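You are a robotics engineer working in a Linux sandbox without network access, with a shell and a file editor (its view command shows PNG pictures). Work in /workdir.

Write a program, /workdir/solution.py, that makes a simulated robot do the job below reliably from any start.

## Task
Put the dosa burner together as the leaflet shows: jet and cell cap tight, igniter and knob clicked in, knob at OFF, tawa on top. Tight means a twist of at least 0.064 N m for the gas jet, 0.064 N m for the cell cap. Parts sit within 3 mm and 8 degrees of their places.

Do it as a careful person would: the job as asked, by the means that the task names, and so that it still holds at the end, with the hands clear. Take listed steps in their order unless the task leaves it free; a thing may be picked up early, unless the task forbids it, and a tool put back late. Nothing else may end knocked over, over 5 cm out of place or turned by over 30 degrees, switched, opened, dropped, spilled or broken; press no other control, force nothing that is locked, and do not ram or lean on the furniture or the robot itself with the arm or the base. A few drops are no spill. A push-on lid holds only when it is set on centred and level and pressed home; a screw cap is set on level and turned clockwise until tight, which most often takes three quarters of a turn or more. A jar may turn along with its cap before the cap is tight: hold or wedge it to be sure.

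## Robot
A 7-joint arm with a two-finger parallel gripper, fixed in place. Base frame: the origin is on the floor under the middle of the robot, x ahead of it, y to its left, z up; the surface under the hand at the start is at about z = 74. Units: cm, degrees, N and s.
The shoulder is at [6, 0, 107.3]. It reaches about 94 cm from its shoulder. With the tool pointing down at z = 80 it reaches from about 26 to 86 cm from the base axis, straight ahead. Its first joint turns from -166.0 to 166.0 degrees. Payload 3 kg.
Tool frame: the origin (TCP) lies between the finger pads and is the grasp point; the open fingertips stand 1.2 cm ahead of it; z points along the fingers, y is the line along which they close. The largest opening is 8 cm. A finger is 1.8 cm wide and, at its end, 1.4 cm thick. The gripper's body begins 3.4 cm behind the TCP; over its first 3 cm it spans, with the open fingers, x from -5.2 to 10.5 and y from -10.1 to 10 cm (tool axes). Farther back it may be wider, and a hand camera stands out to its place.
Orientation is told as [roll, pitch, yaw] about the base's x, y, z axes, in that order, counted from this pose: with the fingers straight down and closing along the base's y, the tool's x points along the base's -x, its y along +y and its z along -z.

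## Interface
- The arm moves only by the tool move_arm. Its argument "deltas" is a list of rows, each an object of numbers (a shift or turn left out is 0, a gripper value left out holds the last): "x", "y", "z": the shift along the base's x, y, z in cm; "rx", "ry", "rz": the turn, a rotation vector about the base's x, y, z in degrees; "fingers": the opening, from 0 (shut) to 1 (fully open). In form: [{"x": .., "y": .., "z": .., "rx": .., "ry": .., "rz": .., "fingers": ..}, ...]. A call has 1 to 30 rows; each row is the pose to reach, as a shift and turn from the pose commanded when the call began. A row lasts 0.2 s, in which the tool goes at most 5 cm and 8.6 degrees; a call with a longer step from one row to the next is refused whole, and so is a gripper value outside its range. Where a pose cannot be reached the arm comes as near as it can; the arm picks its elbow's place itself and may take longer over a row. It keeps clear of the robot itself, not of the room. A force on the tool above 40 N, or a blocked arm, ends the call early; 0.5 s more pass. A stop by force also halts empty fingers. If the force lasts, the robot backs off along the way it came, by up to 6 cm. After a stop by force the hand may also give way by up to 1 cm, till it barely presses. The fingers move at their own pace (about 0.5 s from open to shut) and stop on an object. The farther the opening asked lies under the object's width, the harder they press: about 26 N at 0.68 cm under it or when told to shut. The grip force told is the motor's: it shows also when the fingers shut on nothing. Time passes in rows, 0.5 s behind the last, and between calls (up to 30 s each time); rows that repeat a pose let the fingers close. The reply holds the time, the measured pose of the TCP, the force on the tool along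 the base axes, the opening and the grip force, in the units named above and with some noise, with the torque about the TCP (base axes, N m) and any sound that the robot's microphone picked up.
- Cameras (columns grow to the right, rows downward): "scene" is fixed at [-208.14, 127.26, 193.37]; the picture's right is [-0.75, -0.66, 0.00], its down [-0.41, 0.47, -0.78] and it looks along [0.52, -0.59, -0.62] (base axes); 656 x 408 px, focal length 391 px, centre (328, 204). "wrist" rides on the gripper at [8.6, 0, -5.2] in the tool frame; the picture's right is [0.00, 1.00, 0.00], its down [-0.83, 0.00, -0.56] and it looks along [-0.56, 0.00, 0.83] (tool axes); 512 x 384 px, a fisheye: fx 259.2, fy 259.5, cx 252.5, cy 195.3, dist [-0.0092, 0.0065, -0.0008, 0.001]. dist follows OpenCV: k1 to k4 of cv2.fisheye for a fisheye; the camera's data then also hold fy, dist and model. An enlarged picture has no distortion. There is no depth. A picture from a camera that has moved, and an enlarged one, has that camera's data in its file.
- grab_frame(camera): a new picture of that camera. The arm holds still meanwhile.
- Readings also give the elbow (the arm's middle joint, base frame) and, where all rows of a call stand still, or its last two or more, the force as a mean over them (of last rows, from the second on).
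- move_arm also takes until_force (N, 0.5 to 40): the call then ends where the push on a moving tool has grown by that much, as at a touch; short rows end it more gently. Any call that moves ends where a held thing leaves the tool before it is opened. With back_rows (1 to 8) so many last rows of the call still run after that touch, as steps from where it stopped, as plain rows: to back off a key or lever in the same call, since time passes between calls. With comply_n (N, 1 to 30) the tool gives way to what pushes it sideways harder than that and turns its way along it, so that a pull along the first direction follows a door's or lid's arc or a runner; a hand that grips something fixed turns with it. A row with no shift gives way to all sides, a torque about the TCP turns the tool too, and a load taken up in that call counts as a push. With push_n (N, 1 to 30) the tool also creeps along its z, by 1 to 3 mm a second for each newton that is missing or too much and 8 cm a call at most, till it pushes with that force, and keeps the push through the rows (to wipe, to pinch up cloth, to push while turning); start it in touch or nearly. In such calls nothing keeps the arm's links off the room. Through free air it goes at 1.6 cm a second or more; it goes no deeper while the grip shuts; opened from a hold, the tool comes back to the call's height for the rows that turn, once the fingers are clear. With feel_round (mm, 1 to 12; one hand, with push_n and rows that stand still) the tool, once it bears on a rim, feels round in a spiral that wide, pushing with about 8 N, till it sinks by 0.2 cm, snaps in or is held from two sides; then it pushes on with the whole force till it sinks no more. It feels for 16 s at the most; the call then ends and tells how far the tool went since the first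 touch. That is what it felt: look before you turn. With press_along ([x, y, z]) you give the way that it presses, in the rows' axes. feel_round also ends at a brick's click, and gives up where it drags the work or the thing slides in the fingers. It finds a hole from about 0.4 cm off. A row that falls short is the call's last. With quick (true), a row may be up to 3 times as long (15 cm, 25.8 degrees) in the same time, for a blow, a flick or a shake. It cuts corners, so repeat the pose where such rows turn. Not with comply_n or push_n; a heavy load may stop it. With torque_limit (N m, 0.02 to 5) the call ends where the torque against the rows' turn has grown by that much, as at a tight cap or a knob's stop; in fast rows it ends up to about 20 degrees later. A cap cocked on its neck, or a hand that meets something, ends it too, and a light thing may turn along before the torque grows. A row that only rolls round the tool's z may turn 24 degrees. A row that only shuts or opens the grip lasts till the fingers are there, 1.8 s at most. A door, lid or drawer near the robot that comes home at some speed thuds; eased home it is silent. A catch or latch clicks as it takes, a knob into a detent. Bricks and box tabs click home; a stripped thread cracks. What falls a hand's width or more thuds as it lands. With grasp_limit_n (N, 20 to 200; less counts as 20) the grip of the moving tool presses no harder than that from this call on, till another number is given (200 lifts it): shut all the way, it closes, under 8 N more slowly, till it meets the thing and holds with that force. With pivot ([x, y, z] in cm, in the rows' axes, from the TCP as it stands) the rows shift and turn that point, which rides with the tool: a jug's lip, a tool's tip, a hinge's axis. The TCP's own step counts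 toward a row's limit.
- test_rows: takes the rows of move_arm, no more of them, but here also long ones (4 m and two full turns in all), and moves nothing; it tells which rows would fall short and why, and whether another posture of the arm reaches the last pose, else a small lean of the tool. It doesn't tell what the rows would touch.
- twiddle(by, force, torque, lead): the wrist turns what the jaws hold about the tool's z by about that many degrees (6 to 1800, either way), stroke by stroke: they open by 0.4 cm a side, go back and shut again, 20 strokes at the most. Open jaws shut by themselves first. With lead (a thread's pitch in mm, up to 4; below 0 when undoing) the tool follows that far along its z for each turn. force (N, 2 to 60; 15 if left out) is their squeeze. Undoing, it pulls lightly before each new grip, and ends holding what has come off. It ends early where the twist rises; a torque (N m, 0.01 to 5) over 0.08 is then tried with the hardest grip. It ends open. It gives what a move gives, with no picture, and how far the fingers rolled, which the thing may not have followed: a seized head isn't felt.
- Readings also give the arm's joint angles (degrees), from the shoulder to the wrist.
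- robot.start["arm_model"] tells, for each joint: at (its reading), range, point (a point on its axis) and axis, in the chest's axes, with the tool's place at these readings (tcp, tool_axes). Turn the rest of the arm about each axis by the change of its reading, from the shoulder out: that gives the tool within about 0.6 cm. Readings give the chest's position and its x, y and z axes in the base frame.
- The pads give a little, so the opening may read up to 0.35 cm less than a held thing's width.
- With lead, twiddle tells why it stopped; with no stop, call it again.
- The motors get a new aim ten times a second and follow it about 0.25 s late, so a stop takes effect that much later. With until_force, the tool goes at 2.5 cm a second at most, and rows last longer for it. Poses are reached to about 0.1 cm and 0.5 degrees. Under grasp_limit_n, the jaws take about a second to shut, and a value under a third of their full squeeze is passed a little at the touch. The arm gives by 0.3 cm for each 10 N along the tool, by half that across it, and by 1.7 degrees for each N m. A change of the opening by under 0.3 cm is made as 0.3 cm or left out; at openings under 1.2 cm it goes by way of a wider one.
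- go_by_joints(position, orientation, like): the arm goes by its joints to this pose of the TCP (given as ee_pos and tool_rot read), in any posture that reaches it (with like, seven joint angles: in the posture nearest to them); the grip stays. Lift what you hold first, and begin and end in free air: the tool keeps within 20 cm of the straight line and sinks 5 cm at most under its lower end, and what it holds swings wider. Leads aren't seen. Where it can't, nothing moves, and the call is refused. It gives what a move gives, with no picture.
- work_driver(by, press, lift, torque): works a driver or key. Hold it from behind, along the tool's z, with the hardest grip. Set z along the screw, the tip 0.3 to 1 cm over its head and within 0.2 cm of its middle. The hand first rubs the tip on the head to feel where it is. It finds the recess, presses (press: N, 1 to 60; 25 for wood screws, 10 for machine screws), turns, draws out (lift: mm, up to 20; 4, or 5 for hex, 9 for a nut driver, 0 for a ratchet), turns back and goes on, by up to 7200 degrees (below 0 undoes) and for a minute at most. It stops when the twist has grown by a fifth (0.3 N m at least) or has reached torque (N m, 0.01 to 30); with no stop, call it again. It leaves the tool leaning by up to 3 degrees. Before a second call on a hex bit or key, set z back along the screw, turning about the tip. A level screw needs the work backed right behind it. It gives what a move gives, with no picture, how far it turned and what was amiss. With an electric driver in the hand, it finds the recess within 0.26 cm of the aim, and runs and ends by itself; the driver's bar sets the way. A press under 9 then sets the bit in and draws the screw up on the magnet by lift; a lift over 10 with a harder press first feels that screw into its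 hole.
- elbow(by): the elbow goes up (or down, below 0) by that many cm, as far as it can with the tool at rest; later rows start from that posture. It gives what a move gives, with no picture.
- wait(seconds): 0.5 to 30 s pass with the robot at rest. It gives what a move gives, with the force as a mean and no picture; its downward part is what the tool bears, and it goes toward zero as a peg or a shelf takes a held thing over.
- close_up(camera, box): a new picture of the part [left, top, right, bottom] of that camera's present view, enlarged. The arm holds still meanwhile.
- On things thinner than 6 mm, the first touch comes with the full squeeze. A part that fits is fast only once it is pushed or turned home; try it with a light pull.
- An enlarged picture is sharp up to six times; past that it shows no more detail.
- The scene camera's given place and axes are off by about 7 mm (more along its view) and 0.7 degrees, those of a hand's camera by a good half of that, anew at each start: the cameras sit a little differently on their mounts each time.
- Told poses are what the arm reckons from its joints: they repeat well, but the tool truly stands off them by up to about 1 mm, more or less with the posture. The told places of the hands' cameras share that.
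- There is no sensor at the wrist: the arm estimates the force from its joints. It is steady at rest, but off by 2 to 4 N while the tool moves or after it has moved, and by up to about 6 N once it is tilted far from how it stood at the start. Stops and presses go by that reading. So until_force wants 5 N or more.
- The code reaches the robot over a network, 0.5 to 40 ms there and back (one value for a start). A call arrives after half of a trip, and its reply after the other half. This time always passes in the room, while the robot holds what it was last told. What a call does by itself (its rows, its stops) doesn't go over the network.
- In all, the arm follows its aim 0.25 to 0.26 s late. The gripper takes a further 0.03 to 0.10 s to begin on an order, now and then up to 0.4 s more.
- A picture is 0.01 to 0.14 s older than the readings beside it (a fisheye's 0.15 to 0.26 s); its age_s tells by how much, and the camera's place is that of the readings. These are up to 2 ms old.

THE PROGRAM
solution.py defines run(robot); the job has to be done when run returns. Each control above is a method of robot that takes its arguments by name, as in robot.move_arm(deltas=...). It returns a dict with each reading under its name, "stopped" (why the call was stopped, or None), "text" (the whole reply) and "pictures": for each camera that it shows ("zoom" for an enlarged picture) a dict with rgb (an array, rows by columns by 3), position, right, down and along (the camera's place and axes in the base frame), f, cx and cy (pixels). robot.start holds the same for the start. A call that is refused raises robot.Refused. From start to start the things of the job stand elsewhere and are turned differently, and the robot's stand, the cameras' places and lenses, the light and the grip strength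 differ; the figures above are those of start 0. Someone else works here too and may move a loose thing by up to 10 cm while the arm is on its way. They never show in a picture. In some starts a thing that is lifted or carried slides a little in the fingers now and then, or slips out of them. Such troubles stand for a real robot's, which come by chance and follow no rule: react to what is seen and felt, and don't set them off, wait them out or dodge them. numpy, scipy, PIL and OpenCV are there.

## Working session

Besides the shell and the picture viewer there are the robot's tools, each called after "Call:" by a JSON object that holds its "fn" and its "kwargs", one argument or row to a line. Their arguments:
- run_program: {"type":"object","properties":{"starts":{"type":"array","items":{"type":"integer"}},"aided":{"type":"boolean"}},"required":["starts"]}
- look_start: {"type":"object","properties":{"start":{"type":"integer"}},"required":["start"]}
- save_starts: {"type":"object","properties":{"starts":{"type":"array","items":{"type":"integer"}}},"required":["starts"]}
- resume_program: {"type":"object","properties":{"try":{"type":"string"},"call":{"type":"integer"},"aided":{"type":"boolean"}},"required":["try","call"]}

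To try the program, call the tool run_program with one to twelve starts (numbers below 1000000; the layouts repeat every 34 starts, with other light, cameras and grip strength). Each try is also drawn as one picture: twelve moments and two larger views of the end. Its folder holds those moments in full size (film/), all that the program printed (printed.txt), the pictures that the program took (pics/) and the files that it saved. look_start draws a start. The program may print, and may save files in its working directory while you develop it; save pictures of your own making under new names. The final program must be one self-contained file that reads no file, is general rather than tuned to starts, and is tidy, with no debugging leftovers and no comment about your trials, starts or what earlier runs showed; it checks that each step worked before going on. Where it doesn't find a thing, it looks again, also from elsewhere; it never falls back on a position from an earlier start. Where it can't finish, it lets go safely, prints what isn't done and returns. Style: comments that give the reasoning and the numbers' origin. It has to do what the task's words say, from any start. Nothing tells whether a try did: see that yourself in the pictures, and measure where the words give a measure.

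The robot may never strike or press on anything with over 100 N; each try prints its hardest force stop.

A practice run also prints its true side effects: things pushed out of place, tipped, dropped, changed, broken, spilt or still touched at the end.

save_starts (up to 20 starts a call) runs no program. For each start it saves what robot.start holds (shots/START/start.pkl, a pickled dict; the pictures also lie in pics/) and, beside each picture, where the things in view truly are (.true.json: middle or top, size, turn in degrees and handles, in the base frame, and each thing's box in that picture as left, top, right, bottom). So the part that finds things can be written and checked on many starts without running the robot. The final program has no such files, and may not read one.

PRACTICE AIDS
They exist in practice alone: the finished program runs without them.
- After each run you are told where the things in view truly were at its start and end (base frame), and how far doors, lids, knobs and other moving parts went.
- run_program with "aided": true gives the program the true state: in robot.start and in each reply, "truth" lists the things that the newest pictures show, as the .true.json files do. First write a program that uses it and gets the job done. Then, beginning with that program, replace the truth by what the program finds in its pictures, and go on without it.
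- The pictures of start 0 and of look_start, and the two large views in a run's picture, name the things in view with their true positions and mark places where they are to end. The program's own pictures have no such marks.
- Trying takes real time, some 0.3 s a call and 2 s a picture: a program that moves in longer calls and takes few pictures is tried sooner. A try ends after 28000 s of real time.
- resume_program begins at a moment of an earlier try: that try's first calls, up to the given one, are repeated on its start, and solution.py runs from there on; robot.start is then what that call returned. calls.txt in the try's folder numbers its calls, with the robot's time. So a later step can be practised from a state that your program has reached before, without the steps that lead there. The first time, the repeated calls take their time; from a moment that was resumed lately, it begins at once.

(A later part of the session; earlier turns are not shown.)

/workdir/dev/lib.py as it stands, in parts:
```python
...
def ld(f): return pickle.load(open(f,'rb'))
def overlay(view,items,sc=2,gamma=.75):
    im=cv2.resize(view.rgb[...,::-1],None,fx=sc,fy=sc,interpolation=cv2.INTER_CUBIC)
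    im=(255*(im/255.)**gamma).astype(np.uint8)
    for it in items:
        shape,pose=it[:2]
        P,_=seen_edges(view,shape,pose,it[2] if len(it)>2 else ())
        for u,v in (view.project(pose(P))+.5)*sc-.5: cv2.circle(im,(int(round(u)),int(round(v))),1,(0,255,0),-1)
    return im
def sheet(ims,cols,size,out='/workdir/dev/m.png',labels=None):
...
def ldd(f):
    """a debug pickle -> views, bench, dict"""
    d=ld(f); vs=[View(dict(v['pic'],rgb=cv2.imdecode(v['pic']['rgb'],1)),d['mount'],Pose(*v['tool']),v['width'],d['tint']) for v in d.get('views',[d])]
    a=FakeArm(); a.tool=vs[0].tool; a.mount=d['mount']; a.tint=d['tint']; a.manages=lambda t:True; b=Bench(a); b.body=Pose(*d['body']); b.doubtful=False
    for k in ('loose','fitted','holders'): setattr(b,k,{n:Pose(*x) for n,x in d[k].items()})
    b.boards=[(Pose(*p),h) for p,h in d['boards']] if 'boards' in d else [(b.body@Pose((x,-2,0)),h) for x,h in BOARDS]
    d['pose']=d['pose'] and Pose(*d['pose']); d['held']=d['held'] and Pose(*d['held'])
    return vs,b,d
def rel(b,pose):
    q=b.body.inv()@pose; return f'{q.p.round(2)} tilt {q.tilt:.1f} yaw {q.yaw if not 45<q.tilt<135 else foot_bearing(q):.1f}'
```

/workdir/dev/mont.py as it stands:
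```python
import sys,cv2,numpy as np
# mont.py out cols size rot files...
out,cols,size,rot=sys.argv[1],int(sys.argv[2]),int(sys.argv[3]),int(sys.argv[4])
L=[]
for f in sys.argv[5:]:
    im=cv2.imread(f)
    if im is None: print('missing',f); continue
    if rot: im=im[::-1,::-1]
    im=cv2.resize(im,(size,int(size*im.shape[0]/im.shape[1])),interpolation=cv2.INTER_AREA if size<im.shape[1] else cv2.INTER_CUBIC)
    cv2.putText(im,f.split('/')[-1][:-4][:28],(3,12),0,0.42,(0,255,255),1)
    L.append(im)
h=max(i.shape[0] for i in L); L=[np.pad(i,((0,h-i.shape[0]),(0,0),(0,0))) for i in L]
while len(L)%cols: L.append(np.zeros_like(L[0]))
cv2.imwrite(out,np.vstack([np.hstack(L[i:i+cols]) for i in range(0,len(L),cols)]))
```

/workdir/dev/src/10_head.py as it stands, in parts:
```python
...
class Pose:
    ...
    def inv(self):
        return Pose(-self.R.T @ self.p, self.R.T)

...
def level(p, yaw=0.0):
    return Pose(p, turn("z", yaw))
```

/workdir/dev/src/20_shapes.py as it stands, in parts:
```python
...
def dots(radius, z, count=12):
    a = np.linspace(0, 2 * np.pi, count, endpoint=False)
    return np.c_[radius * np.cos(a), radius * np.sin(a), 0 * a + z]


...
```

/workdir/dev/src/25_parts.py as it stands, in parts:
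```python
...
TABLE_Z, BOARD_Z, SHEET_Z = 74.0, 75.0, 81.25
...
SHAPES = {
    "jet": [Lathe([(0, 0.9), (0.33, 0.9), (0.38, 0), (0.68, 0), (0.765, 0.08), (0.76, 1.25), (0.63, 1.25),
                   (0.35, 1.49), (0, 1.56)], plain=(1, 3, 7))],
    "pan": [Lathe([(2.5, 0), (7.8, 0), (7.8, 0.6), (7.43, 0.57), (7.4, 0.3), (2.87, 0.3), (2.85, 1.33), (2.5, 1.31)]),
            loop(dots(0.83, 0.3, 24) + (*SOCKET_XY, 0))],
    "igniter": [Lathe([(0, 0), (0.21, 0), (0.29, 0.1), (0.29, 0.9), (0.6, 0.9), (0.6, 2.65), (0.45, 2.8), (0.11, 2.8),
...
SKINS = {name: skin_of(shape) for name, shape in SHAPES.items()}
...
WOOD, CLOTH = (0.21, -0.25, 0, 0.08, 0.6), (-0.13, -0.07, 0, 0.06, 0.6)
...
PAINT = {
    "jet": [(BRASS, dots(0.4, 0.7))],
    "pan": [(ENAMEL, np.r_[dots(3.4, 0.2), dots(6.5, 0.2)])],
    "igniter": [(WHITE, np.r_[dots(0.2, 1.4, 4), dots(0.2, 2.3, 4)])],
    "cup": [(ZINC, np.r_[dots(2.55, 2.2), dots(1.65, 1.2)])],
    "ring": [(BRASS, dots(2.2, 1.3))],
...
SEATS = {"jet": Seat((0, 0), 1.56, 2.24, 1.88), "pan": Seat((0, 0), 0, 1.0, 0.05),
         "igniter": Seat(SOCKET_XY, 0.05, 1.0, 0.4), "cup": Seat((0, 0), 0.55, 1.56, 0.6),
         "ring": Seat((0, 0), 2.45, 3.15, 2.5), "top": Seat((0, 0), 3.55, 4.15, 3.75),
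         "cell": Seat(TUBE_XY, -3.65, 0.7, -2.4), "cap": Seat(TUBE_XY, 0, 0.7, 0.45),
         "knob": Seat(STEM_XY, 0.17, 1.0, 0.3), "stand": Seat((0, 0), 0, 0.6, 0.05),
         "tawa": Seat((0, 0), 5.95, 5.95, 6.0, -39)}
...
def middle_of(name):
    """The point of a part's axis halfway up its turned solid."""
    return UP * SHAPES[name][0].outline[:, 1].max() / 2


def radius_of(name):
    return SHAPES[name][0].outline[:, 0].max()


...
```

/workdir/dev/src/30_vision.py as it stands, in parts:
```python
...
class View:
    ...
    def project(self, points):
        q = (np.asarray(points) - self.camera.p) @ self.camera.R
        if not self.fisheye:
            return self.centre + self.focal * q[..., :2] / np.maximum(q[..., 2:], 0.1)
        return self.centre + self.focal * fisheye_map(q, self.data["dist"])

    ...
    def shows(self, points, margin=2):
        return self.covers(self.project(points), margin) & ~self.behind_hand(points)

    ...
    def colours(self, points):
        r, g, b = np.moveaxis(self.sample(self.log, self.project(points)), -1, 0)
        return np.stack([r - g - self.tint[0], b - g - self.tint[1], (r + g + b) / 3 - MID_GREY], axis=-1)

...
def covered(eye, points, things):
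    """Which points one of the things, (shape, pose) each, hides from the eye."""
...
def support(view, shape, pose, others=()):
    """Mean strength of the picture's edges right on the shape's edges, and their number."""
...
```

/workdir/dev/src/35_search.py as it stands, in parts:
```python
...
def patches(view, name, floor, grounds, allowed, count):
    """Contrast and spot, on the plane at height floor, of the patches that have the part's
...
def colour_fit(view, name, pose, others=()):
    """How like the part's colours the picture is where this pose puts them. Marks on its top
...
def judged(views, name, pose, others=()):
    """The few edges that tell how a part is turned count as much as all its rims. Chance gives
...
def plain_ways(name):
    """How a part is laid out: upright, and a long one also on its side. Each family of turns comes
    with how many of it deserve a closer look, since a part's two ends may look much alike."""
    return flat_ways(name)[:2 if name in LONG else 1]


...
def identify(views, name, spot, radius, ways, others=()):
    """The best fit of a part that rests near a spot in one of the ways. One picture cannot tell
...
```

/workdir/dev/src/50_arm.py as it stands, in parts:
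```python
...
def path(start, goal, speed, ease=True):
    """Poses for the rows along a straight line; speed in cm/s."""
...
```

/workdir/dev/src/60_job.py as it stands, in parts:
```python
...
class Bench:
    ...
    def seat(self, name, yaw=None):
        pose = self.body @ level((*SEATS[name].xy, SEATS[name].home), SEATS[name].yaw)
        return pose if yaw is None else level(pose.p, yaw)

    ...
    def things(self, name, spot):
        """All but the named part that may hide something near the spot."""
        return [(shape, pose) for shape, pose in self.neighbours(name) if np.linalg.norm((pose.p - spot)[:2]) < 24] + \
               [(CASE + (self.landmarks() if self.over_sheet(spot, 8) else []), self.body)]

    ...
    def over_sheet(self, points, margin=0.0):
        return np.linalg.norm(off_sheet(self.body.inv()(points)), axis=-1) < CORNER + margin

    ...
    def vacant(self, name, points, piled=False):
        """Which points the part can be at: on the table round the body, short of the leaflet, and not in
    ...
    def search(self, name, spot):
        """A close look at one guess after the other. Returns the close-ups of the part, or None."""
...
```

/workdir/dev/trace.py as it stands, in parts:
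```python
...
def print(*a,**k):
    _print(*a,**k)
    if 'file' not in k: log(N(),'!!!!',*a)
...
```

```bash
cd /workdir && python3 dev/mont.py dev/m.png 3 560 0 runs/053_start208/d038_over_all.jpg runs/053_start208/d041_over_all.jpg runs/053_start208/d419_exam_knob.jpg runs/053_start208/d529_exam_knob.jpg runs/053_start207/d436_exam_top.jpg runs/053_start207/d991_exam_top.jpg; sed -n '/===== ring/,/===== top/p' runs/053_start203/trace.txt | cut -c1-200; sed -n 312,322p runs/053_start203/log.txt | cut -c1-330
```

```text
292 ===== ring True t=511
299 exam top [-21.04 -17.4   -6.21] tilt 0.4 yaw 90.7 m 0.52 w 5.4  twist 3 cpu 1 
      grasp 4.1 (0, 0) askew [0. 0. 0.] twist 42 lean 0 open 5.5 cost 0.0 room 2.58 sunk 0.00 seat cpu 0
302 look2 top [0.01 0.   0.02] m 0.30
313 inhand top  [ 0.01 -0.01 -0.04] [-0.01  0.25  0.01] m 0.27 w 4.11
317   lower True [-0.01  0.09  3.73] tilt 0.1 yaw 22.3 twist -2 lean 0
328 exam top [0.02 0.01 3.59] tilt 0.2 yaw 22.3 m 0.58 w 6.0  twist 2 cpu 2 SEATED
328 ===== top True t=555
312 wait   {'seconds': 0.5} => time: 539.9 | ee_pos: [69.37, 3.34, 88.26] | tool_rot: [-0.1, 0.1, 1.8] | contact_force: [0.0, 0.9, 0.3] | mean force: [-0.03, 0.91, 0.34] | width: 4.11 [9.7, 28.6, -7.1, 108.1, 4.9, 43.8, -1.9]
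313 close_up   {'camera': 'wrist', 'box': [176, 200, 334, 358]} =>  
314 move_arm 2 {'x': 0.02, 'y': 0.06, 'z': -0.72, 'rx': 0.1, 'ry': -0.35, 'rz': -0.38}  => time: 541.5 | ee_pos: [69.34, 3.43, 87.55] | tool_rot: [0.0, -0.3, 1.2] | contact_force: [-0.8, 1.8, -0.2] | width: 4.11 [9.8, 29.2, -7.1, 108.6, 5.1, 42.3, -1.4]
315 wait   {'seconds': 0.5} => time: 542.6 | ee_pos: [69.35, 3.43, 87.56] | tool_rot: [0.0, -0.3, 1.2] | contact_force: [-0.8, 1.8, -0.2] | mean force: [-0.8, 1.83, -0.21] | width: 4.11 [9.8, 29.1, -7.1, 108.5, 5.1, 42.3, -1.4]
316 move_arm 3 {'x': 0.04, 'y': -0.03, 'z': -0.02, 'rx': -0.01, 'ry': 0.05, 'rz': 0.22}  => time: 543.7 | ee_pos: [69.46, 3.43, 87.52] | tool_rot: [0.0, -0.3, 1.2] | contact_force: [-0.8, 1.8, -0.3] | mean force: [-0.74, 1.82, -0.22] | width: 4.11 [9.8, 29.3, -7.1, 108.3, 5.1, 42.4, -1.4]
317 move_arm 9 {'z': -1.4} {'until_force': 6.0} => time: 545.8 | ee_pos: [69.48, 3.4, 86.62] | tool_rot: [0.0, -0.3, 1.2] | contact_force: [-1.2, 1.6, 0.8] | width: 4.11 | stops so far: 1, the hardest at 40 N | stopped in row 8: the force on the tool passed its limit at 40 N (the readings are from after the stop); the commanded 
318 move_arm 3 {'fingers': 0.63}  => time: 547.2 | ee_pos: [69.48, 3.41, 86.62] | tool_rot: [0.0, -0.3, 1.3] | contact_force: [-1.0, 1.9, 1.1] | mean force: [-0.99, 1.85, 1.13] | width: 5.0 | stops so far: 1, the hardest at 40 N [9.6, 30.3, -6.9, 108.3, 5.3, 41.4, -1.6]
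319 wait   {'seconds': 0.5} => time: 548.2 | ee_pos: [69.48, 3.41, 86.62] | tool_rot: [0.0, -0.3, 1.3] | contact_force: [-1.0, 2.0, 1.0] | mean force: [-0.94, 1.98, 1.06] | width: 5.0 | stops so far: 1, the hardest at 40 N [9.6, 30.3, -6.9, 108.3, 5.3, 41.4, -1.6]
320 move_arm 3 {'z': 2.46}  => time: 549.4 | ee_pos: [69.43, 3.47, 89.15] | tool_rot: [0.0, -0.3, 1.3] | contact_force: [-0.7, 0.8, -0.1] | width: 5.0 | stops so far: 1, the hardest at 40 N [9.9, 27.7, -7.2, 108.2, 4.8, 44.0, -1.2]
321 move_arm 2 {'z': 0.02}  => time: 550.4 | ee_pos: [69.43, 3.48, 89.12] | tool_rot: [0.0, -0.3, 1.3] | contact_force: [-0.7, 0.9, -0.1] | width: 5.0 | stops so far: 1, the hardest at 40 N [9.9, 27.7, -7.2, 108.2, 4.8, 44.0, -1.2]
322 move_arm 3 {'x': 0.89, 'y': -3.02, 'z': 6.37, 'rx': -0.01, 'ry': 0.3, 'rz': 1.72, 'fingers': 1.0}  => time: 551.5 | ee_pos: [70.35, 0.44, 95.47] | tool_rot: [-0.1, 0.1, 2.9] | contact_force: [-0.2, 1.2, -0.4] | width: 7.99 | stops so far: 1, the hardest at 40 N [7.6, 23.5, -7.9, 104.2, 3.9, 52.6, -4.9]
```

View /workdir/dev/m.png

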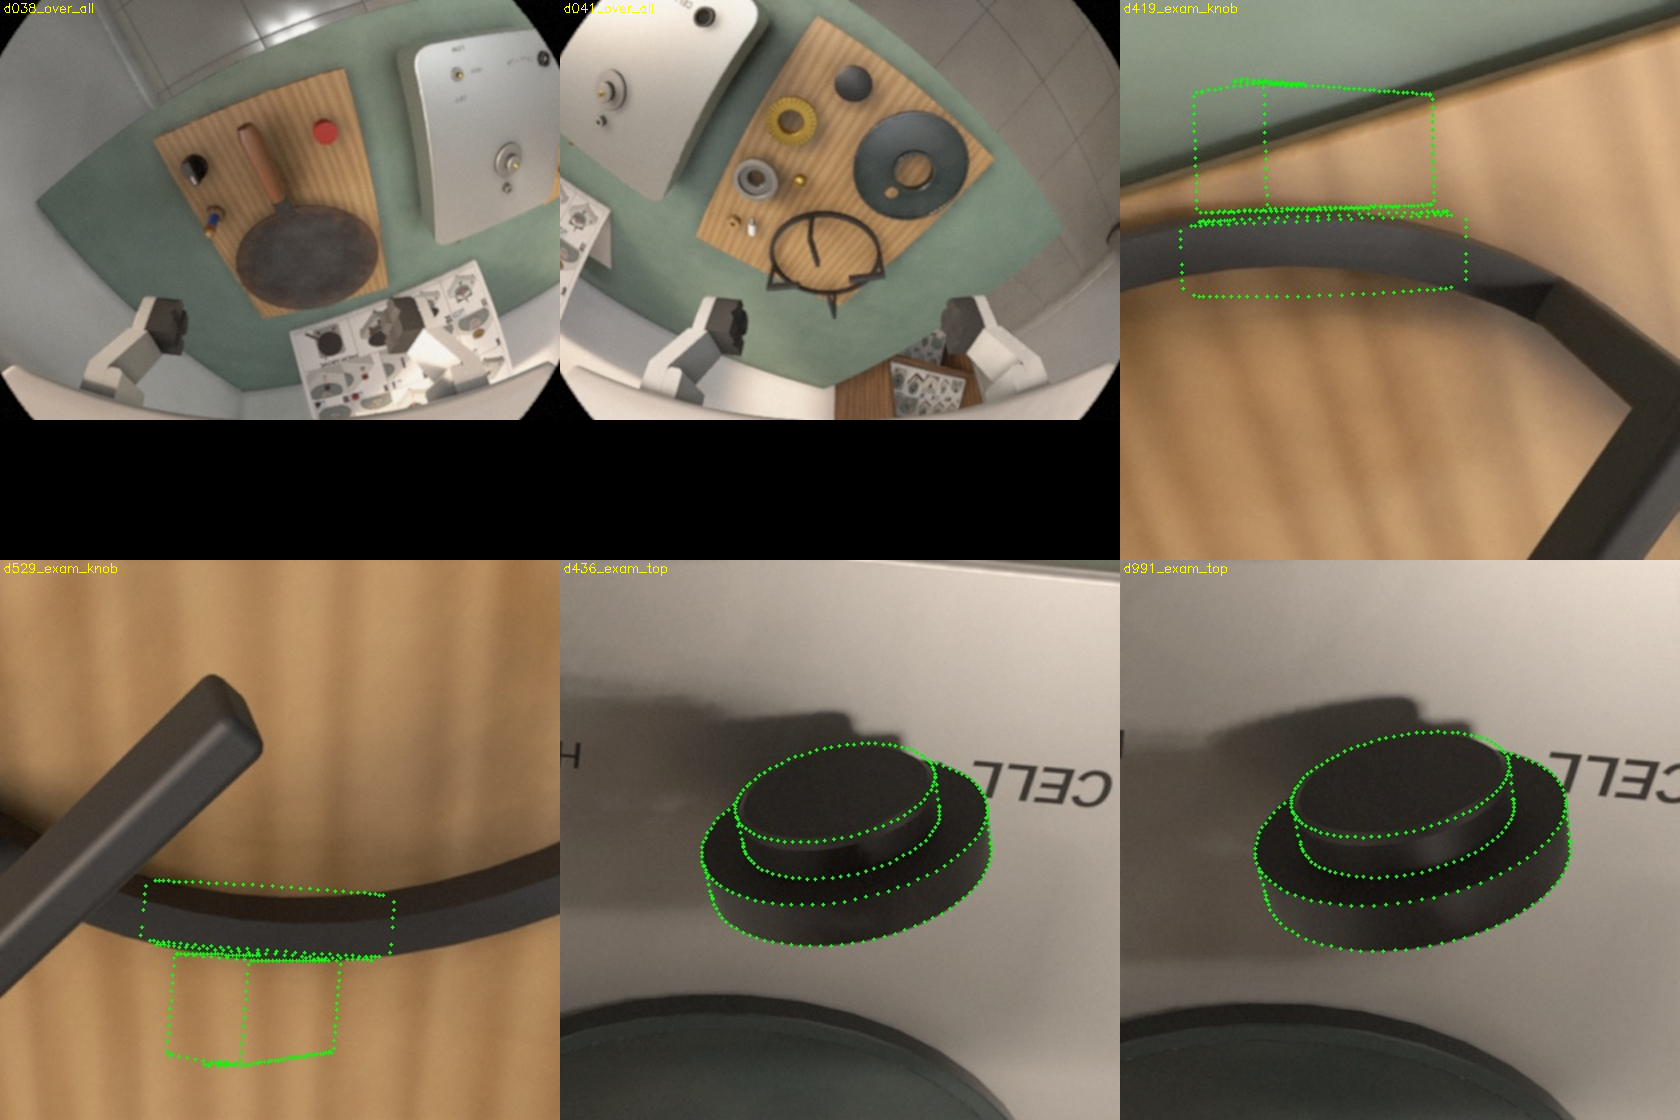

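```bash
cd /workdir/dev && cat lib.py && cat > t70.py <<'EOF'
from lib import *
import glob
for f in ('../runs/053_start208/d038_over_all.pkl','../runs/053_start208/d041_over_all.pkl'):
    d=ldd(f)
    print(type(d), [k for k in (d.keys() if isinstance(d,dict) else vars(d))] if not isinstance(d,tuple) else len(d))
EOF
python3 t70.py
```

```text
import glob,pickle,sys,types
_src=''.join(open(f).read() for f in sorted(glob.glob('/workdir/dev/src/*.py')))
import os
if not os.path.exists('/workdir/dev/built.py') or open('/workdir/dev/built.py').read()!=_src:
    with open(f'/workdir/dev/built{os.getpid()}.tmp','w') as _f: _f.write(_src)
    os.replace(f'/workdir/dev/built{os.getpid()}.tmp','/workdir/dev/built.py')
from built import *
np.set_printoptions(suppress=True,linewidth=170,precision=3)
def ld(f): return pickle.load(open(f,'rb'))
def overlay(view,items,sc=2,gamma=.75):
    im=cv2.resize(view.rgb[...,::-1],None,fx=sc,fy=sc,interpolation=cv2.INTER_CUBIC)
    im=(255*(im/255.)**gamma).astype(np.uint8)
    for it in items:
        shape,pose=it[:2]
        P,_=seen_edges(view,shape,pose,it[2] if len(it)>2 else ())
        for u,v in (view.project(pose(P))+.5)*sc-.5: cv2.circle(im,(int(round(u)),int(round(v))),1,(0,255,0),-1)
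    return im
def sheet(ims,cols,size,out='/workdir/dev/m.png',labels=None):
    L=[]
    for k,i in enumerate(ims):
        i=cv2.resize(i,(size,int(size*i.shape[0]/i.shape[1])),interpolation=cv2.INTER_AREA)
        if labels: cv2.putText(i,str(labels[k]),(3,13),0,.45,(0,255,255),1)
        L.append(i)
    h=max(i.shape[0] for i in L); L=[np.pad(i,((0,h-i.shape[0]),(0,0),(0,0))) for i in L]
    while len(L)%cols: L.append(np.zeros_like(L[0]))
    cv2.imwrite(out,np.vstack([np.hstack(L[i:i+cols]) for i in range(0,len(L),cols)]))
def true_pose(t):
    n=t['name'].split()[-1]; z=t['foot_top_z'][0]
    P=level((*t['centre'][:2],z),t['yaw'])
    if n=='tawa': P=P@Pose((-6.6,0,0))
    if n=='body': P=level(P((0,1.42,SHEET_Z-z)),t['yaw'])
    if n=='igniter' and t['tilt']>45: P=level(t['centre'],t['yaw'])@Pose((0,0,0),turn('y',-90))@Pose((0,0,-1.7))
    return P
def ldview(f,mount=np.zeros(6)):
    p=ld(f); return View(p['pic'],p.get('mount',mount),Pose(*p['tool']),p['width'])
class FakeArm: pass
def ldd(f):
    """a debug pickle -> views, bench, dict"""
    d=ld(f); vs=[View(dict(v['pic'],rgb=cv2.imdecode(v['pic']['rgb'],1)),d['mount'],Pose(*v['tool']),v['width'],d['tint']) for v in d.get('views',[d])]
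    a=FakeArm(); a.tool=vs[0].tool; a.mount=d['mount']; a.tint=d['tint']; a.manages=lambda t:True; b=Bench(a); b.body=Pose(*d['body']); b.doubtful=False
    for k in ('loose','fitted','holders'): setattr(b,k,{n:Pose(*x) for n,x in d[k].items()})
    b.boards=[(Pose(*p),h) for p,h in d['boards']] if 'boards' in d else [(b.body@Pose((x,-2,0)),h) for x,h in BOARDS]
    d['pose']=d['pose'] and Pose(*d['pose']); d['held']=d['held'] and Pose(*d['held'])
    return vs,b,d
def rel(b,pose):
    q=b.body.inv()@pose; return f'{q.p.round(2)} tilt {q.tilt:.1f} yaw {q.yaw if not 45<q.tilt<135 else foot_bearing(q):.1f}'
<class 'tuple'> 3
<class 'tuple'> 3
```

```bash
cd /workdir/dev && cat > t70.py <<'EOF'
from lib import *
v0,_,_=ldd('../runs/053_start208/d038_over_all.pkl')
v1,b,d=ldd('../runs/053_start208/d041_over_all.pkl')
_,b2,_=ldd('../runs/053_start208/d048_exam_igniter.pkl'); b.boards=b2.boards
ims=[]
for view in (v0[0],v1[0]):
    name='knob'
    for c,spot in patches(view,name,BOARD_Z,(WOOD,CLOTH),lambda g:b.vacant(name,g)&~b.over_sheet(g,-1.5),4):
        fit=identify([view],name,spot,1.2,plain_ways(name),b.things(name,spot))
        P=fit.pose
        print(round(c,2),rel(b,P),round(fit.merit,2),round(fit.merit*c**.5,3),'col',round(colour_fit(view,name,P),2),support(view,SHAPES[name][:1],P,[(SHAPES[name][1:],P)]),support(view,SHAPES[name][1:],P,[(SHAPES[name][:1],P)]))
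        print('   ',np.median(view.colours(P(PAINT[name][0][1])),0),view.colours(P(PAINT[name][1][1])).round(2).tolist())
        u,v=(view.project(P.p)*8).astype(int); im=overlay(view,[(SHAPES[name],P)],8); ims.append(im[max(v-200,0):v+200,max(u-200,0):u+200])
vs,b,d=ldd('../runs/053_start207/d436_exam_top.pkl')
for view in vs:
    P=d['pose']; print(support(view,SHAPES['top'],P),colour_fit(view,'top',P),view.colours(P(PAINT['top'][0][1])).round(2)[::3].tolist())
sheet(ims,4,400)
EOF
python3 t70.py
```

```text
0.14 [ 39.3  -10.    -6.26] tilt 0.0 yaw -4.8 0.38 0.141 col 0.68 (0.6119181416256563, 68) (0.5139431709021685, 53)
    [ 0.043  0.003 -1.056] [[0.03, -0.01, -0.06], [0.05, -0.06, -0.17]]
0.06 [31.31  0.42 -6.26] tilt 0.0 yaw 35.6 0.19 0.048 col 0.58 (0.3594751206723806, 59) (0.2944914599426873, 45)
    [ 0.116 -0.047 -0.721] [[0.07, -0.0, -0.7], [0.05, 0.02, -0.65]]
0.05 [34.13 20.31 -6.25] tilt 0.0 yaw -121.1 0.2 0.043 col 0.71 (0.22451619029668438, 37) (0.3525876683645742, 36)
    [ 0.052  0.002 -0.609] [[-0.02, -0.04, -0.36], [0.02, -0.04, -0.39]]
0.04 [37.16  3.69 -6.23] tilt 0.0 yaw 23.2 0.17 0.035 col 0.55 (0.32371851789472944, 56) (0.29683794268086366, 45)
    [ 0.108 -0.03  -0.715] [[0.04, 0.02, -0.78], [0.02, 0.05, -0.73]]
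0.28 [-23.04 -14.14  -6.24] tilt 0.0 yaw 165.8 0.2 0.105 col 0.58 (0.4409583454018497, 70) (0.2631321446399487, 47)
    [-0.01   0.04  -0.634] [[-0.02, 0.06, -0.5], [-0.01, 0.06, -0.56]]
0.22 [-33.41  16.55  -6.25] tilt 0.0 yaw 84.1 0.27 0.129 col 0.67 (0.4715488988141602, 37) (0.3549635864446624, 42)
    [ 0.07  -0.09  -0.678] [[-0.01, -0.02, -0.41], [-0.06, -0.03, -0.16]]
0.17 [-44.02   9.14  -6.23] tilt 0.0 yaw 175.6 0.25 0.106 col 0.61 (0.41536004830786666, 40) (0.4267980942082205, 42)
    [ 0.085 -0.122 -0.57 ] [[-0.01, -0.09, -0.16], [-0.04, -0.08, -0.18]]
0.17 [-44.32   4.97  -6.28] tilt 0.0 yaw -24.7 0.25 0.103 col 0.52 (0.40597054940310506, 38) (0.5521543767687871, 42)
    [ 0.082 -0.082 -0.658] [[-0.08, -0.04, -0.39], [-0.06, -0.03, -0.44]]
(0.6244634360120666, 251) 0.3705486502685623 [[-0.02, 0.06, -1.39], [-0.01, 0.05, -1.19], [-0.0, 0.04, -1.04], [-0.0, 0.06, -0.97], [0.01, 0.06, -1.13], [-0.0, -0.0, -1.21], [-0.02, 0.01, -1.04], [0.01, 0.07, -1.12]]
(0.5911265207163127, 255) 0.3806169100457437 [[-0.01, 0.07, -1.12], [0.01, 0.07, -1.03], [-0.01, 0.02, -0.97], [-0.02, 0.06, -1.29], [0.03, 0.02, -1.09], [-0.0, 0.01, -1.04], [0.02, 0.03, -0.95], [0.01, 0.07, -1.1]]
```

View /workdir/dev/m.png

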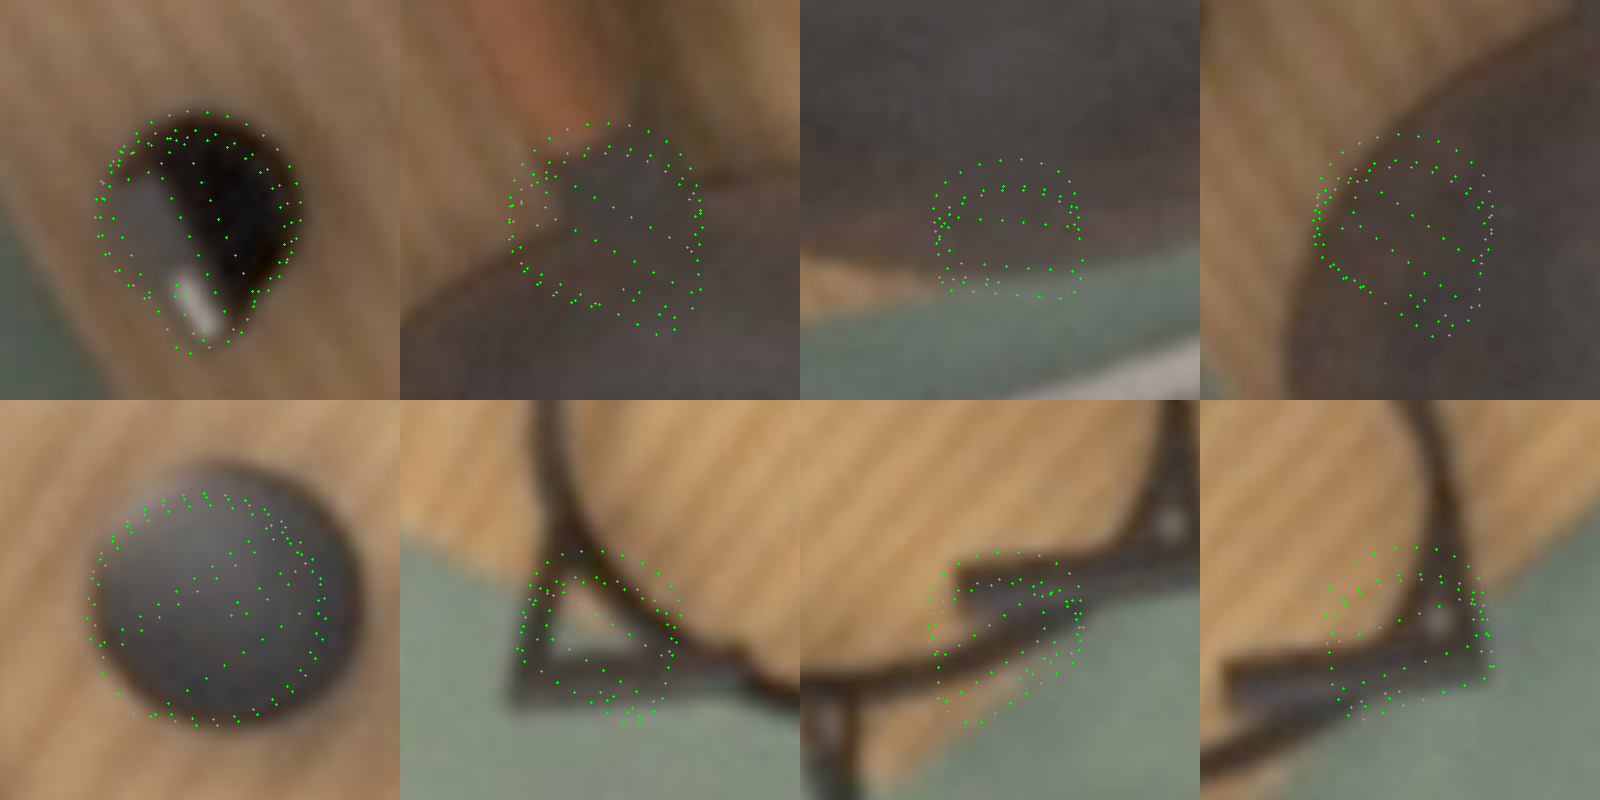

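```bash
cd /workdir && ls runs | cut -d_ -f1 | uniq -c | tr '\n' ' '; echo; ls runs/*/d*_exam_*.pkl | wc -l; ls runs/*/d*_over_*.pkl | wc -l; du -sh runs; df -h . | tail -1; ls dev/*.py | tr '\n' ' '; ls dev/*.pkl 2>/dev/null | tr '\n' ' '
```

```text
      1 002       1 004       1 005       1 006       1 007       1 008       1 010       1 011       1 012       1 013       1 014       1 015       1 016       1 017       1 018       1 019       1 020       1 021       1 022       1 023      12 024       1 025       3 026       6 027       3 028       5 029       7 030       8 031       4 032      12 033       1 034       4 035      12 036       8 037      10 038      12 039       2 040       1 041      12 042      12 043       1 044       1 045       1 046       1 047       1 048       1 049       8 050       1 051       1 052      12 053 
3958
887
4.2G	runs
/dev/vda        252G  5.7G   76G   8% /
dev/base0.py dev/built.py dev/dbg.py dev/ed.py dev/exp1.py dev/exp10.py dev/exp11.py dev/exp12.py dev/exp13.py dev/exp14.py dev/exp15.py dev/exp2.py dev/exp3.py dev/exp4.py dev/exp5.py dev/exp6.py dev/exp7.py dev/exp8.py dev/exp9.py dev/expbase.py dev/jets.py dev/lib.py dev/meas.py dev/mont.py dev/rims.py dev/state.py dev/summ.py dev/survey.py dev/t1.py dev/t10.py dev/t11.py dev/t12.py dev/t13.py dev/t14.py dev/t15.py dev/t16.py dev/t17.py dev/t18.py dev/t19.py dev/t2.py dev/t20.py dev/t21.py dev/t22.py dev/t23.py dev/t24.py dev/t25.py dev/t26.py dev/t27.py dev/t28.py dev/t29.py dev/t3.py dev/t30.py dev/t31.py dev/t32.py dev/t33.py dev/t34.py dev/t35.py dev/t36.py dev/t37.py dev/t38.py dev/t4.py dev/t40.py dev/t41.py dev/t42.py dev/t43.py dev/t5.py dev/t50.py dev/t51.py dev/t52.py dev/t53.py dev/t54.py dev/t55.py dev/t56.py dev/t57.py dev/t6.py dev/t7.py dev/t70.py dev/t8.py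 dev/t9.py dev/trace.py dev/truth.py dev/x_drop.py dev/x_drop2.py dev/x_esc.py dev/x_ign.py dev/x_jet.py dev/x_probe.py dev/x_res.py 
```

```bash
cd /workdir/dev && cat > t71.py <<'EOF'
from lib import *
import re
from multiprocessing import Pool
def one(f):
    try: vs,b,d=ldd(f)
    except Exception as e: return None
    name=d['name']; P=d['pose']
    if P is None or len(vs)<2: return None
    o=b.things(name,P.p); fit=judged(vs,name,P,o)
    n=int(re.search(r'/d(\d+)_',f).group(1))
    line=[l for l in open(os.path.dirname(f)+'/trace.txt') if l.startswith(f'{n} exam')]
    t=d['truth'].get(name); fresh=bool(line) and ' T [' in line[0]
    c=P(SKINS[name]); c=(c.min(0)+c.max(0))/2
    err=np.linalg.norm((c-t['centre'])[:2]) if t else None
    cols=[]
    for v in vs:
        pts=P(PAINT[name][0][1]); pts=pts[v.shows(pts)&~covered(v.camera.p,pts,o)]
        if len(pts): cols.append(v.colours(pts))
    seated=np.linalg.norm(P(middle_of(name))-b.seat(name)(middle_of(name)))<1.2
    return dict(f=f,name=name,m=fit.merit,w=fit.weight,col=np.mean([colour_fit(v,name,P,o) for v in vs]),tilt=P.tilt,err=err,fresh=fresh,aided=bool(d['truth']),cols=np.concatenate(cols) if cols else np.zeros((0,3)),seated=seated,at=b.body.inv()(P.p))
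fs=[f for f in sorted(glob.glob('../runs/0*/d*_exam_*.pkl')) if int(f.split('/')[2][:3])>=31]
print(len(fs))
with Pool(2) as p: R=[r for r in p.map(one,fs,20) if r]
pickle.dump(R,open('/tmp/ex.pkl','wb')); print(len(R))
EOF
time OMP_NUM_THREADS=1 OPENBLAS_NUM_THREADS=1 python3 t71.py
```

```text
3495
3495
real	1m13.243s
user	2m5.979s
sys	0m13.642s
```

```bash
cd /workdir/dev && cat > t72.py <<'EOF'
from lib import *
R=ld('/tmp/ex.pkl')
for name in SEATS:
    T=[r for r in R if r['name']==name and r['fresh'] and r['err']<0.6 and not r['seated']]
    F=[r for r in R if r['name']==name and r['aided'] and not r['seated'] and (r['err'] is None or r['err']>3)]
    q=lambda L,k,p: np.percentile([r[k] for r in L],p).round(2) if L else ''
    med=np.array([np.median(r['cols'],0) for r in T if len(r['cols'])])
    print(f'{name:8s} T n={len(T)} merit',q(T,'m',[0,2,10,50]),'w',q(T,'w',[0,2,10,50]),'col',q(T,'col',[0,2,10,50]))
    print(f'         F n={len(F)} merit',q(F,'m',[50,90,98,100]),'w',q(F,'w',[50,90,98,100]),'col',q(F,'col',[10,50,90]))
    print('         colour',PAINT[name][0][0],*np.percentile(med,[1,10,50,90,99],axis=0).T.round(2))
EOF
python3 t72.py
```

```text
jet      T n=174 merit [0.25 0.34 0.39 0.43] w [2.44 3.65 4.05 4.6 ] col [0.49 0.52 0.58 0.64]
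         F n=28 merit [0.28 0.34 0.37 0.4 ] w [2.27 2.56 2.81 2.92] col [0.22 0.62 0.74]
         colour (0.18, -0.65, 0.05, 0.13, 0.5) [0.21 0.22 0.23 0.24 0.25] [-0.75 -0.72 -0.69 -0.67 -0.64] [-0.66 -0.51 -0.4  -0.27 -0.15]
pan      T n=108 merit [0.35 0.39 0.41 0.48] w [6.25 6.99 7.43 8.73] col [0.62 0.65 0.7  0.77]
         F n=3 merit [0.16 0.17 0.17 0.17] w [2.14 2.31 2.35 2.35] col [0.59 0.6  0.63]
         colour (-0.05, 0.02, -0.35, 0.05, 0.5) [-0.08 -0.07 -0.06 -0.05 -0.04] [-0.01 -0.    0.01  0.02  0.03] [-0.79 -0.7  -0.58 -0.43 -0.29]
igniter  T n=324 merit [0.35 0.45 0.51 0.64] w [3.08 4.47 5.32 6.71] col [0.59 0.62 0.75 0.91]
         F n=289 merit [0.21 0.36 0.41 0.56] w [1.79 3.18 3.64 5.9 ] col [0.31 0.69 0.89]
         colour (0.02, -0.02, 0.45, 0.1, 0.45) [-0.02  0.01  0.02  0.04  0.06] [-0.06 -0.03 -0.01 -0.    0.02] [0.   0.12 0.32 0.54 0.71]
cup      T n=114 merit [0.33 0.41 0.47 0.55] w [5.15 6.5  7.56 8.57] col [0.54 0.62 0.72 0.82]
         F n=14 merit [0.12 0.19 0.29 0.32] w [0.85 1.43 1.55 1.6 ] col [0.21 0.43 0.55]
         colour (0.02, -0.02, 0, 0.06, 0.4) [0.02 0.02 0.02 0.03 0.04] [-0.03 -0.02 -0.01 -0.01 -0.  ] [-0.47 -0.32 -0.19 -0.01  0.11]
ring     T n=127 merit [0.18 0.2  0.26 0.4 ] w [2.33 2.65 3.58 5.04] col [0.43 0.47 0.53 0.61]
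         F n=16 merit [0.14 0.26 0.3  0.31] w [1.59 2.13 2.52 2.57] col [0.34 0.45 0.55]
         colour (0.18, -0.65, 0.05, 0.13, 0.5) [0.21 0.21 0.22 0.24 0.29] [-0.72 -0.7  -0.67 -0.64 -0.63] [-0.69 -0.58 -0.45 -0.27 -0.17]
top      T n=108 merit [0.26 0.27 0.35 0.5 ] w [3.16 3.57 3.93 5.2 ] col [0.44 0.45 0.52 0.66]
         F n=60 merit [0.11 0.22 0.56 0.62] w [0.85 1.8  6.06 6.4 ] col [0.25 0.6  0.73]
         colour (0, 0.03, -0.35, 0.06, 0.4) [-0.01 -0.    0.01  0.02  0.03] [-0.    0.01  0.03  0.05  0.06] [-1.04 -0.93 -0.76 -0.6  -0.51]
cell     T n=134 merit [0.33 0.34 0.4  0.58] w [3.17 3.5  3.98 6.34] col [0.45 0.49 0.54 0.85]
         F n=0 merit  w  col 
         colour (-0.12, 0.4, -0.6, 0.2, 0.5) [-0.39 -0.33 -0.12 -0.06 -0.01] [0.3  0.34 0.4  0.5  0.56] [-0.83 -0.69 -0.57 -0.33 -0.  ]
cap      T n=136 merit [0.27 0.31 0.33 0.42] w [3.46 4.11 4.28 5.44] col [0.41 0.46 0.49 0.66]
         F n=2 merit [0.09 0.09 0.09 0.09] w [0.83 0.88 0.89 0.89] col [0.25 0.28 0.32]
         colour (0.7, 0, 0.1, 0.28, 0.7) [0.74 0.78 0.87 0.96 1.05] [-0.1  -0.07 -0.05 -0.02  0.02] [-1.28 -0.76 -0.44 -0.3  -0.12]
knob     T n=113 merit [0.25 0.32 0.34 0.52] w [3.14 3.66 3.84 8.03] col [0.56 0.59 0.71 0.83]
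         F n=4 merit [0.18 0.22 0.22 0.23] w [2.02 2.28 2.31 2.32] col [0.53 0.64 0.66]
         colour (0.03, -0.01, -0.8, 0.09, 0.4) [-0.    0.    0.01  0.03  0.06] [-0.03 -0.    0.02  0.04  0.05] [-1.02 -0.94 -0.78 -0.53 -0.33]
stand    T n=93 merit [0.19 0.22 0.43 0.51] w [2.75 3.46 8.21 9.69] col [0.64 0.68 0.74 0.81]
         F n=47 merit [0.06 0.11 0.13 0.14] w [0.32 1.33 1.55 1.95] col [0.29 0.42 0.6 ]
         colour (0.03, -0.01, -0.8, 0.09, 0.4) [0.   0.01 0.02 0.03 0.04] [-0.01  0.    0.02  0.03  0.04] [-0.93 -0.88 -0.75 -0.58 -0.47]
tawa     T n=12 merit [0.34 0.35 0.39 0.47] w [2.9  3.05 3.59 4.28] col [0.55 0.57 0.62 0.69]
         F n=14 merit [0.09 0.12 0.14 0.15] w [0.49 0.8  0.86 0.88] col [0.27 0.34 0.47]
         colour (0.05, 0, -0.4, 0.05, 0.4) [0.04 0.05 0.06 0.07 0.1 ] [-0.04 -0.01 -0.    0.01  0.01] [-0.71 -0.7  -0.54 -0.34 -0.27]
```

```bash
cd /workdir/dev && cat > t73.py <<'EOF'
from lib import *
R=ld('/tmp/ex.pkl')
T=[r for r in R if r['fresh'] and r['err']<0.6 and not r['seated'] and r['m']<0.31]
seen=set(); L=[]
for r in T:
    k=(r['f'].split('/')[2],r['name'],tuple((r['at']/3).round()))
    if k not in seen: seen.add(k); L.append(r)
L+=[r for r in R if r['name']=='top' and r['aided'] and not r['seated'] and (r['err'] is None or r['err']>3) and r['m']>.25]
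print(len(T),len(L))
sheet([cv2.imread(r['f'][:-3]+'jpg') for r in L],6,260,labels=[f"{r['f'].split('/')[2].replace('start','')} {r['name']} m{r['m']:.2f} w{r['w']:.1f} c{r['col']:.2f}" for r in L])
EOF
python3 t73.py
```

```text
29 17
```

View /workdir/dev/m.png

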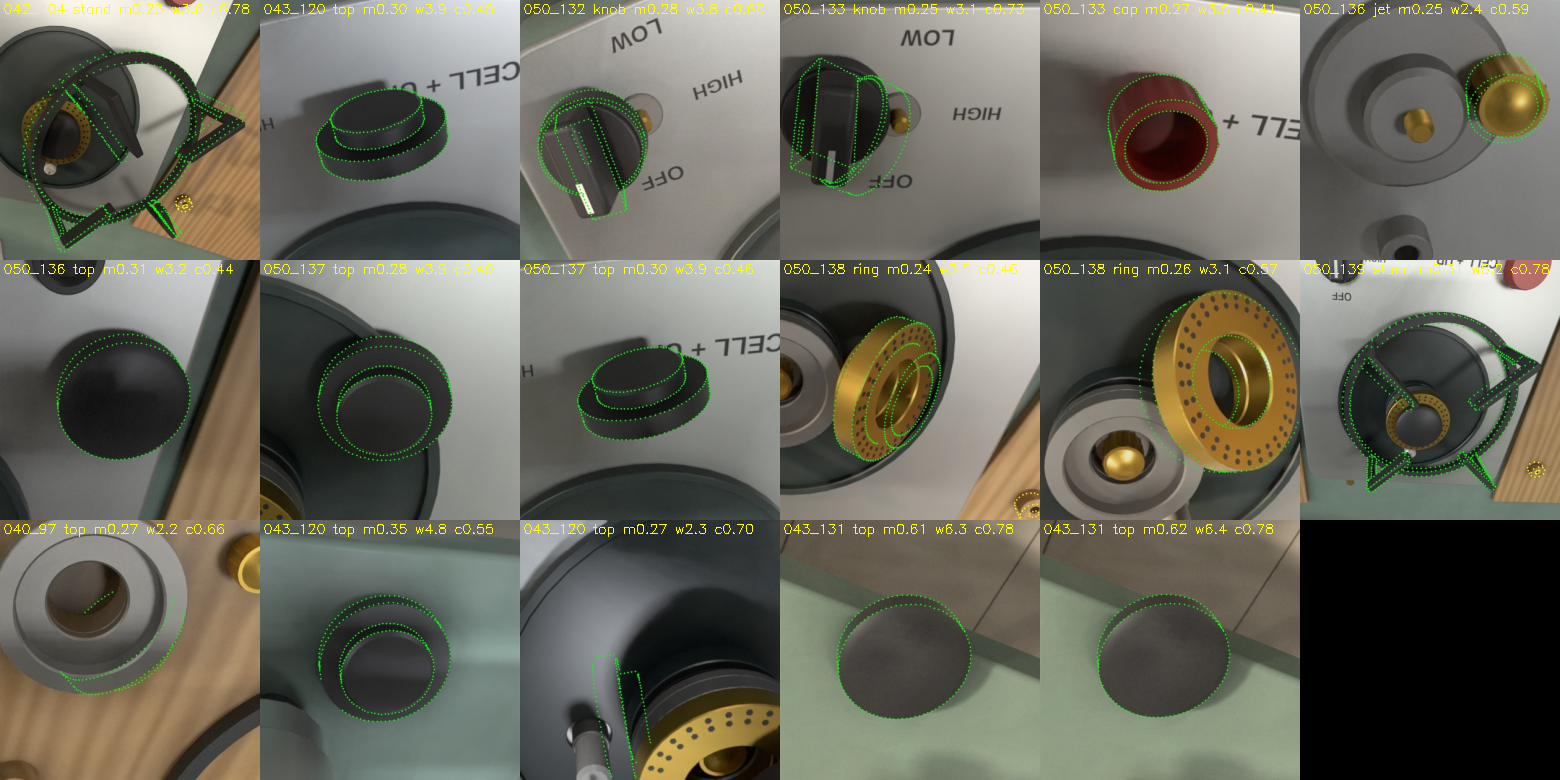

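```bash
cd /workdir/dev && cat > t74.py <<'EOF'
from lib import *
import re
from multiprocessing import Pool
num=lambda f:int(re.search(r'/d(\d+)_',f).group(1))
def one(D):
    ov=sorted(glob.glob(D+'/d*_over_all.pkl'),key=num)[:2]; ex=sorted(glob.glob(D+'/d*_exam_*.pkl'),key=num)
    if len(ov)<2 or not ex or num(ov[1])>num(ex[0]): return None
    try:
        (v0,),b0,_=ldd(ov[0]); (v1,),b1,_=ldd(ov[1]); _,b,_=ldd(ex[0])
    except Exception as e: return None
    if b1.loose or len(b.loose)<11: return None
    if D.endswith('208'): b.loose['knob']=b.body@level((39.3,-10,-6.26),-5)
    cols={}
    for n,P in b.loose.items():
        v=v0 if b.body.inv()(P.p)[0]>0 else v1
        cols[n]=v.colours(P(PAINT[n][0][1]))
        if n in('knob','cell','cap','top','jet'): cols['wood_'+n]=v.colours(np.r_[P.p[:2],BOARD_Z]+dots(radius_of(n)+1,0,24))
    return dict(D=D,ov=ov,loose={n:(P.p,P.R) for n,P in b.loose.items()},boards=[((p.p,p.R),h) for p,h in b.boards],cols=cols,rel={n:b.body.inv()(P.p)[:2] for n,P in b.loose.items()})
with Pool(2) as p: R=[r for r in p.map(one,sorted(glob.glob('../runs/0*'))) if r]
R=list({r['D'].split('start')[1]:r for r in R}.values())
pickle.dump(R,open('sv.pkl','wb')); print(len(R))
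for n in R[0]['cols']:
    med=np.array([np.median(r['cols'][n],0) for r in R])
    print(n,PAINT[n][0][0] if n in PAINT else WOOD,*np.percentile(med,[0,10,50,90,100],axis=0).T.round(2))
for n in SEATS: print(n,*np.percentile([r['rel'][n] for r in R],[0,5,50,95,100],axis=0).T.round(0))
EOF
time OMP_NUM_THREADS=1 OPENBLAS_NUM_THREADS=1 python3 t74.py
```

```text
90
top (0, 0.03, -0.35, 0.06, 0.4) [-0.02 -0.    0.    0.01  0.05] [-0.01  0.02  0.03  0.04  0.05] [-0.62 -0.51 -0.28 -0.09  0.03]
wood_top (0.21, -0.25, 0, 0.08, 0.6) [-0.1   0.07  0.16  0.18  0.2 ] [-0.24 -0.2  -0.17 -0.13 -0.01] [-0.47 -0.09  0.08  0.25  0.45]
ring (0.18, -0.65, 0.05, 0.13, 0.5) [0.18 0.2  0.21 0.22 0.23] [-0.71 -0.7  -0.68 -0.66 -0.65] [-0.23 -0.14 -0.01  0.12  0.35]
cap (0.7, 0, 0.1, 0.28, 0.7) [0.5  0.62 0.76 0.83 0.94] [-0.05 -0.04 -0.02  0.    0.01] [-0.56 -0.45 -0.2   0.    0.14]
wood_cap (0.21, -0.25, 0, 0.08, 0.6) [0.17 0.18 0.2  0.22 0.24] [-0.3  -0.26 -0.23 -0.2  -0.18] [-0.31 -0.2  -0.04  0.13  0.26]
pan (-0.05, 0.02, -0.35, 0.05, 0.5) [-0.08 -0.06 -0.04 -0.03 -0.02] [-0.02  0.01  0.02  0.03  0.04] [-0.61 -0.54 -0.41 -0.16  0.05]
cup (0.02, -0.02, 0, 0.06, 0.4) [0.01 0.02 0.03 0.04 0.05] [-0.04 -0.03 -0.02 -0.01 -0.  ] [-0.22 -0.1   0.03  0.15  0.41]
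jet (0.18, -0.65, 0.05, 0.13, 0.5) [0.12 0.18 0.2  0.22 0.24] [-0.78 -0.69 -0.64 -0.55 -0.48] [-0.38 -0.24 -0.09  0.07  0.39]
wood_jet (0.21, -0.25, 0, 0.08, 0.6) [0.17 0.19 0.21 0.22 0.25] [-0.33 -0.3  -0.27 -0.24 -0.2 ] [-0.37 -0.16  0.02  0.14  0.38]
knob (0.03, -0.01, -0.8, 0.09, 0.4) [-0.    0.01  0.03  0.05  0.07] [-0.04 -0.01  0.01  0.03  0.06] [-1.22 -0.91 -0.73 -0.51 -0.36]
wood_knob (0.21, -0.25, 0, 0.08, 0.6) [0.16 0.19 0.2  0.22 0.24] [-0.3  -0.27 -0.24 -0.21 -0.16] [-0.47 -0.32 -0.14  0.05  0.18]
tawa (0.05, 0, -0.4, 0.05, 0.4) [0.05 0.05 0.06 0.07 0.1 ] [-0.02 -0.01 -0.01  0.    0.01] [-0.66 -0.58 -0.48 -0.33 -0.21]
cell (-0.12, 0.4, -0.6, 0.2, 0.5) [-0.14 -0.1  -0.06  0.02  0.17] [-0.06  0.25  0.33  0.38  0.41] [-1.02 -0.94 -0.79 -0.59 -0.23]
wood_cell (0.21, -0.25, 0, 0.08, 0.6) [0.18 0.19 0.2  0.21 0.25] [-0.31 -0.26 -0.24 -0.2  -0.17] [-0.64 -0.5  -0.36 -0.19 -0.02]
igniter (0.02, -0.02, 0.45, 0.1, 0.45) [-0.02 -0.    0.03  0.04  0.07] [-0.08 -0.03 -0.01  0.01  0.03] [0.28 0.49 0.62 0.69 0.72]
stand (0.03, -0.01, -0.8, 0.09, 0.4) [0.05 0.08 0.09 0.11 0.14] [-0.14 -0.11 -0.08 -0.05 -0.02] [-0.89 -0.83 -0.73 -0.61 -0.37]
jet [-29. -28. -25. -24. -23.] [-14. -11.  -3.   2.   3.]
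pan [-41. -40. -38. -35. -34.] [-19. -17. -12.  -6.  -5.]
igniter [-26. -25. -21. -14.  18.] [-24. -22.  10.  16.  19.]
cup [-23. -21. -19. -18. -18.] [-4. -2.  1.  5.  6.]
ring [-24. -24. -20. -19. -18.] [-12. -11.  -8.  -4.  -2.]
top [-26. -25. -21. -16.  24.] [-23. -20. -16. -13.   7.]
cell [35. 36. 38. 40. 41.] [-11. -10.  -6.  -3.  -2.]
cap [18. 19. 20. 23. 24.] [-17. -16. -12.  -9.  -8.]
knob [35. 35. 37. 40. 41.] [-18. -18. -14. -10. -10.]
stand [-38. -37. -35. -34. -34.] [ 2.  6.  9. 14. 15.]
tawa [26. 27. 28. 31. 32.] [ 3.  4.  8. 11. 12.]
real	0m2.128s
user	0m2.130s
sys	0m0.678s
```

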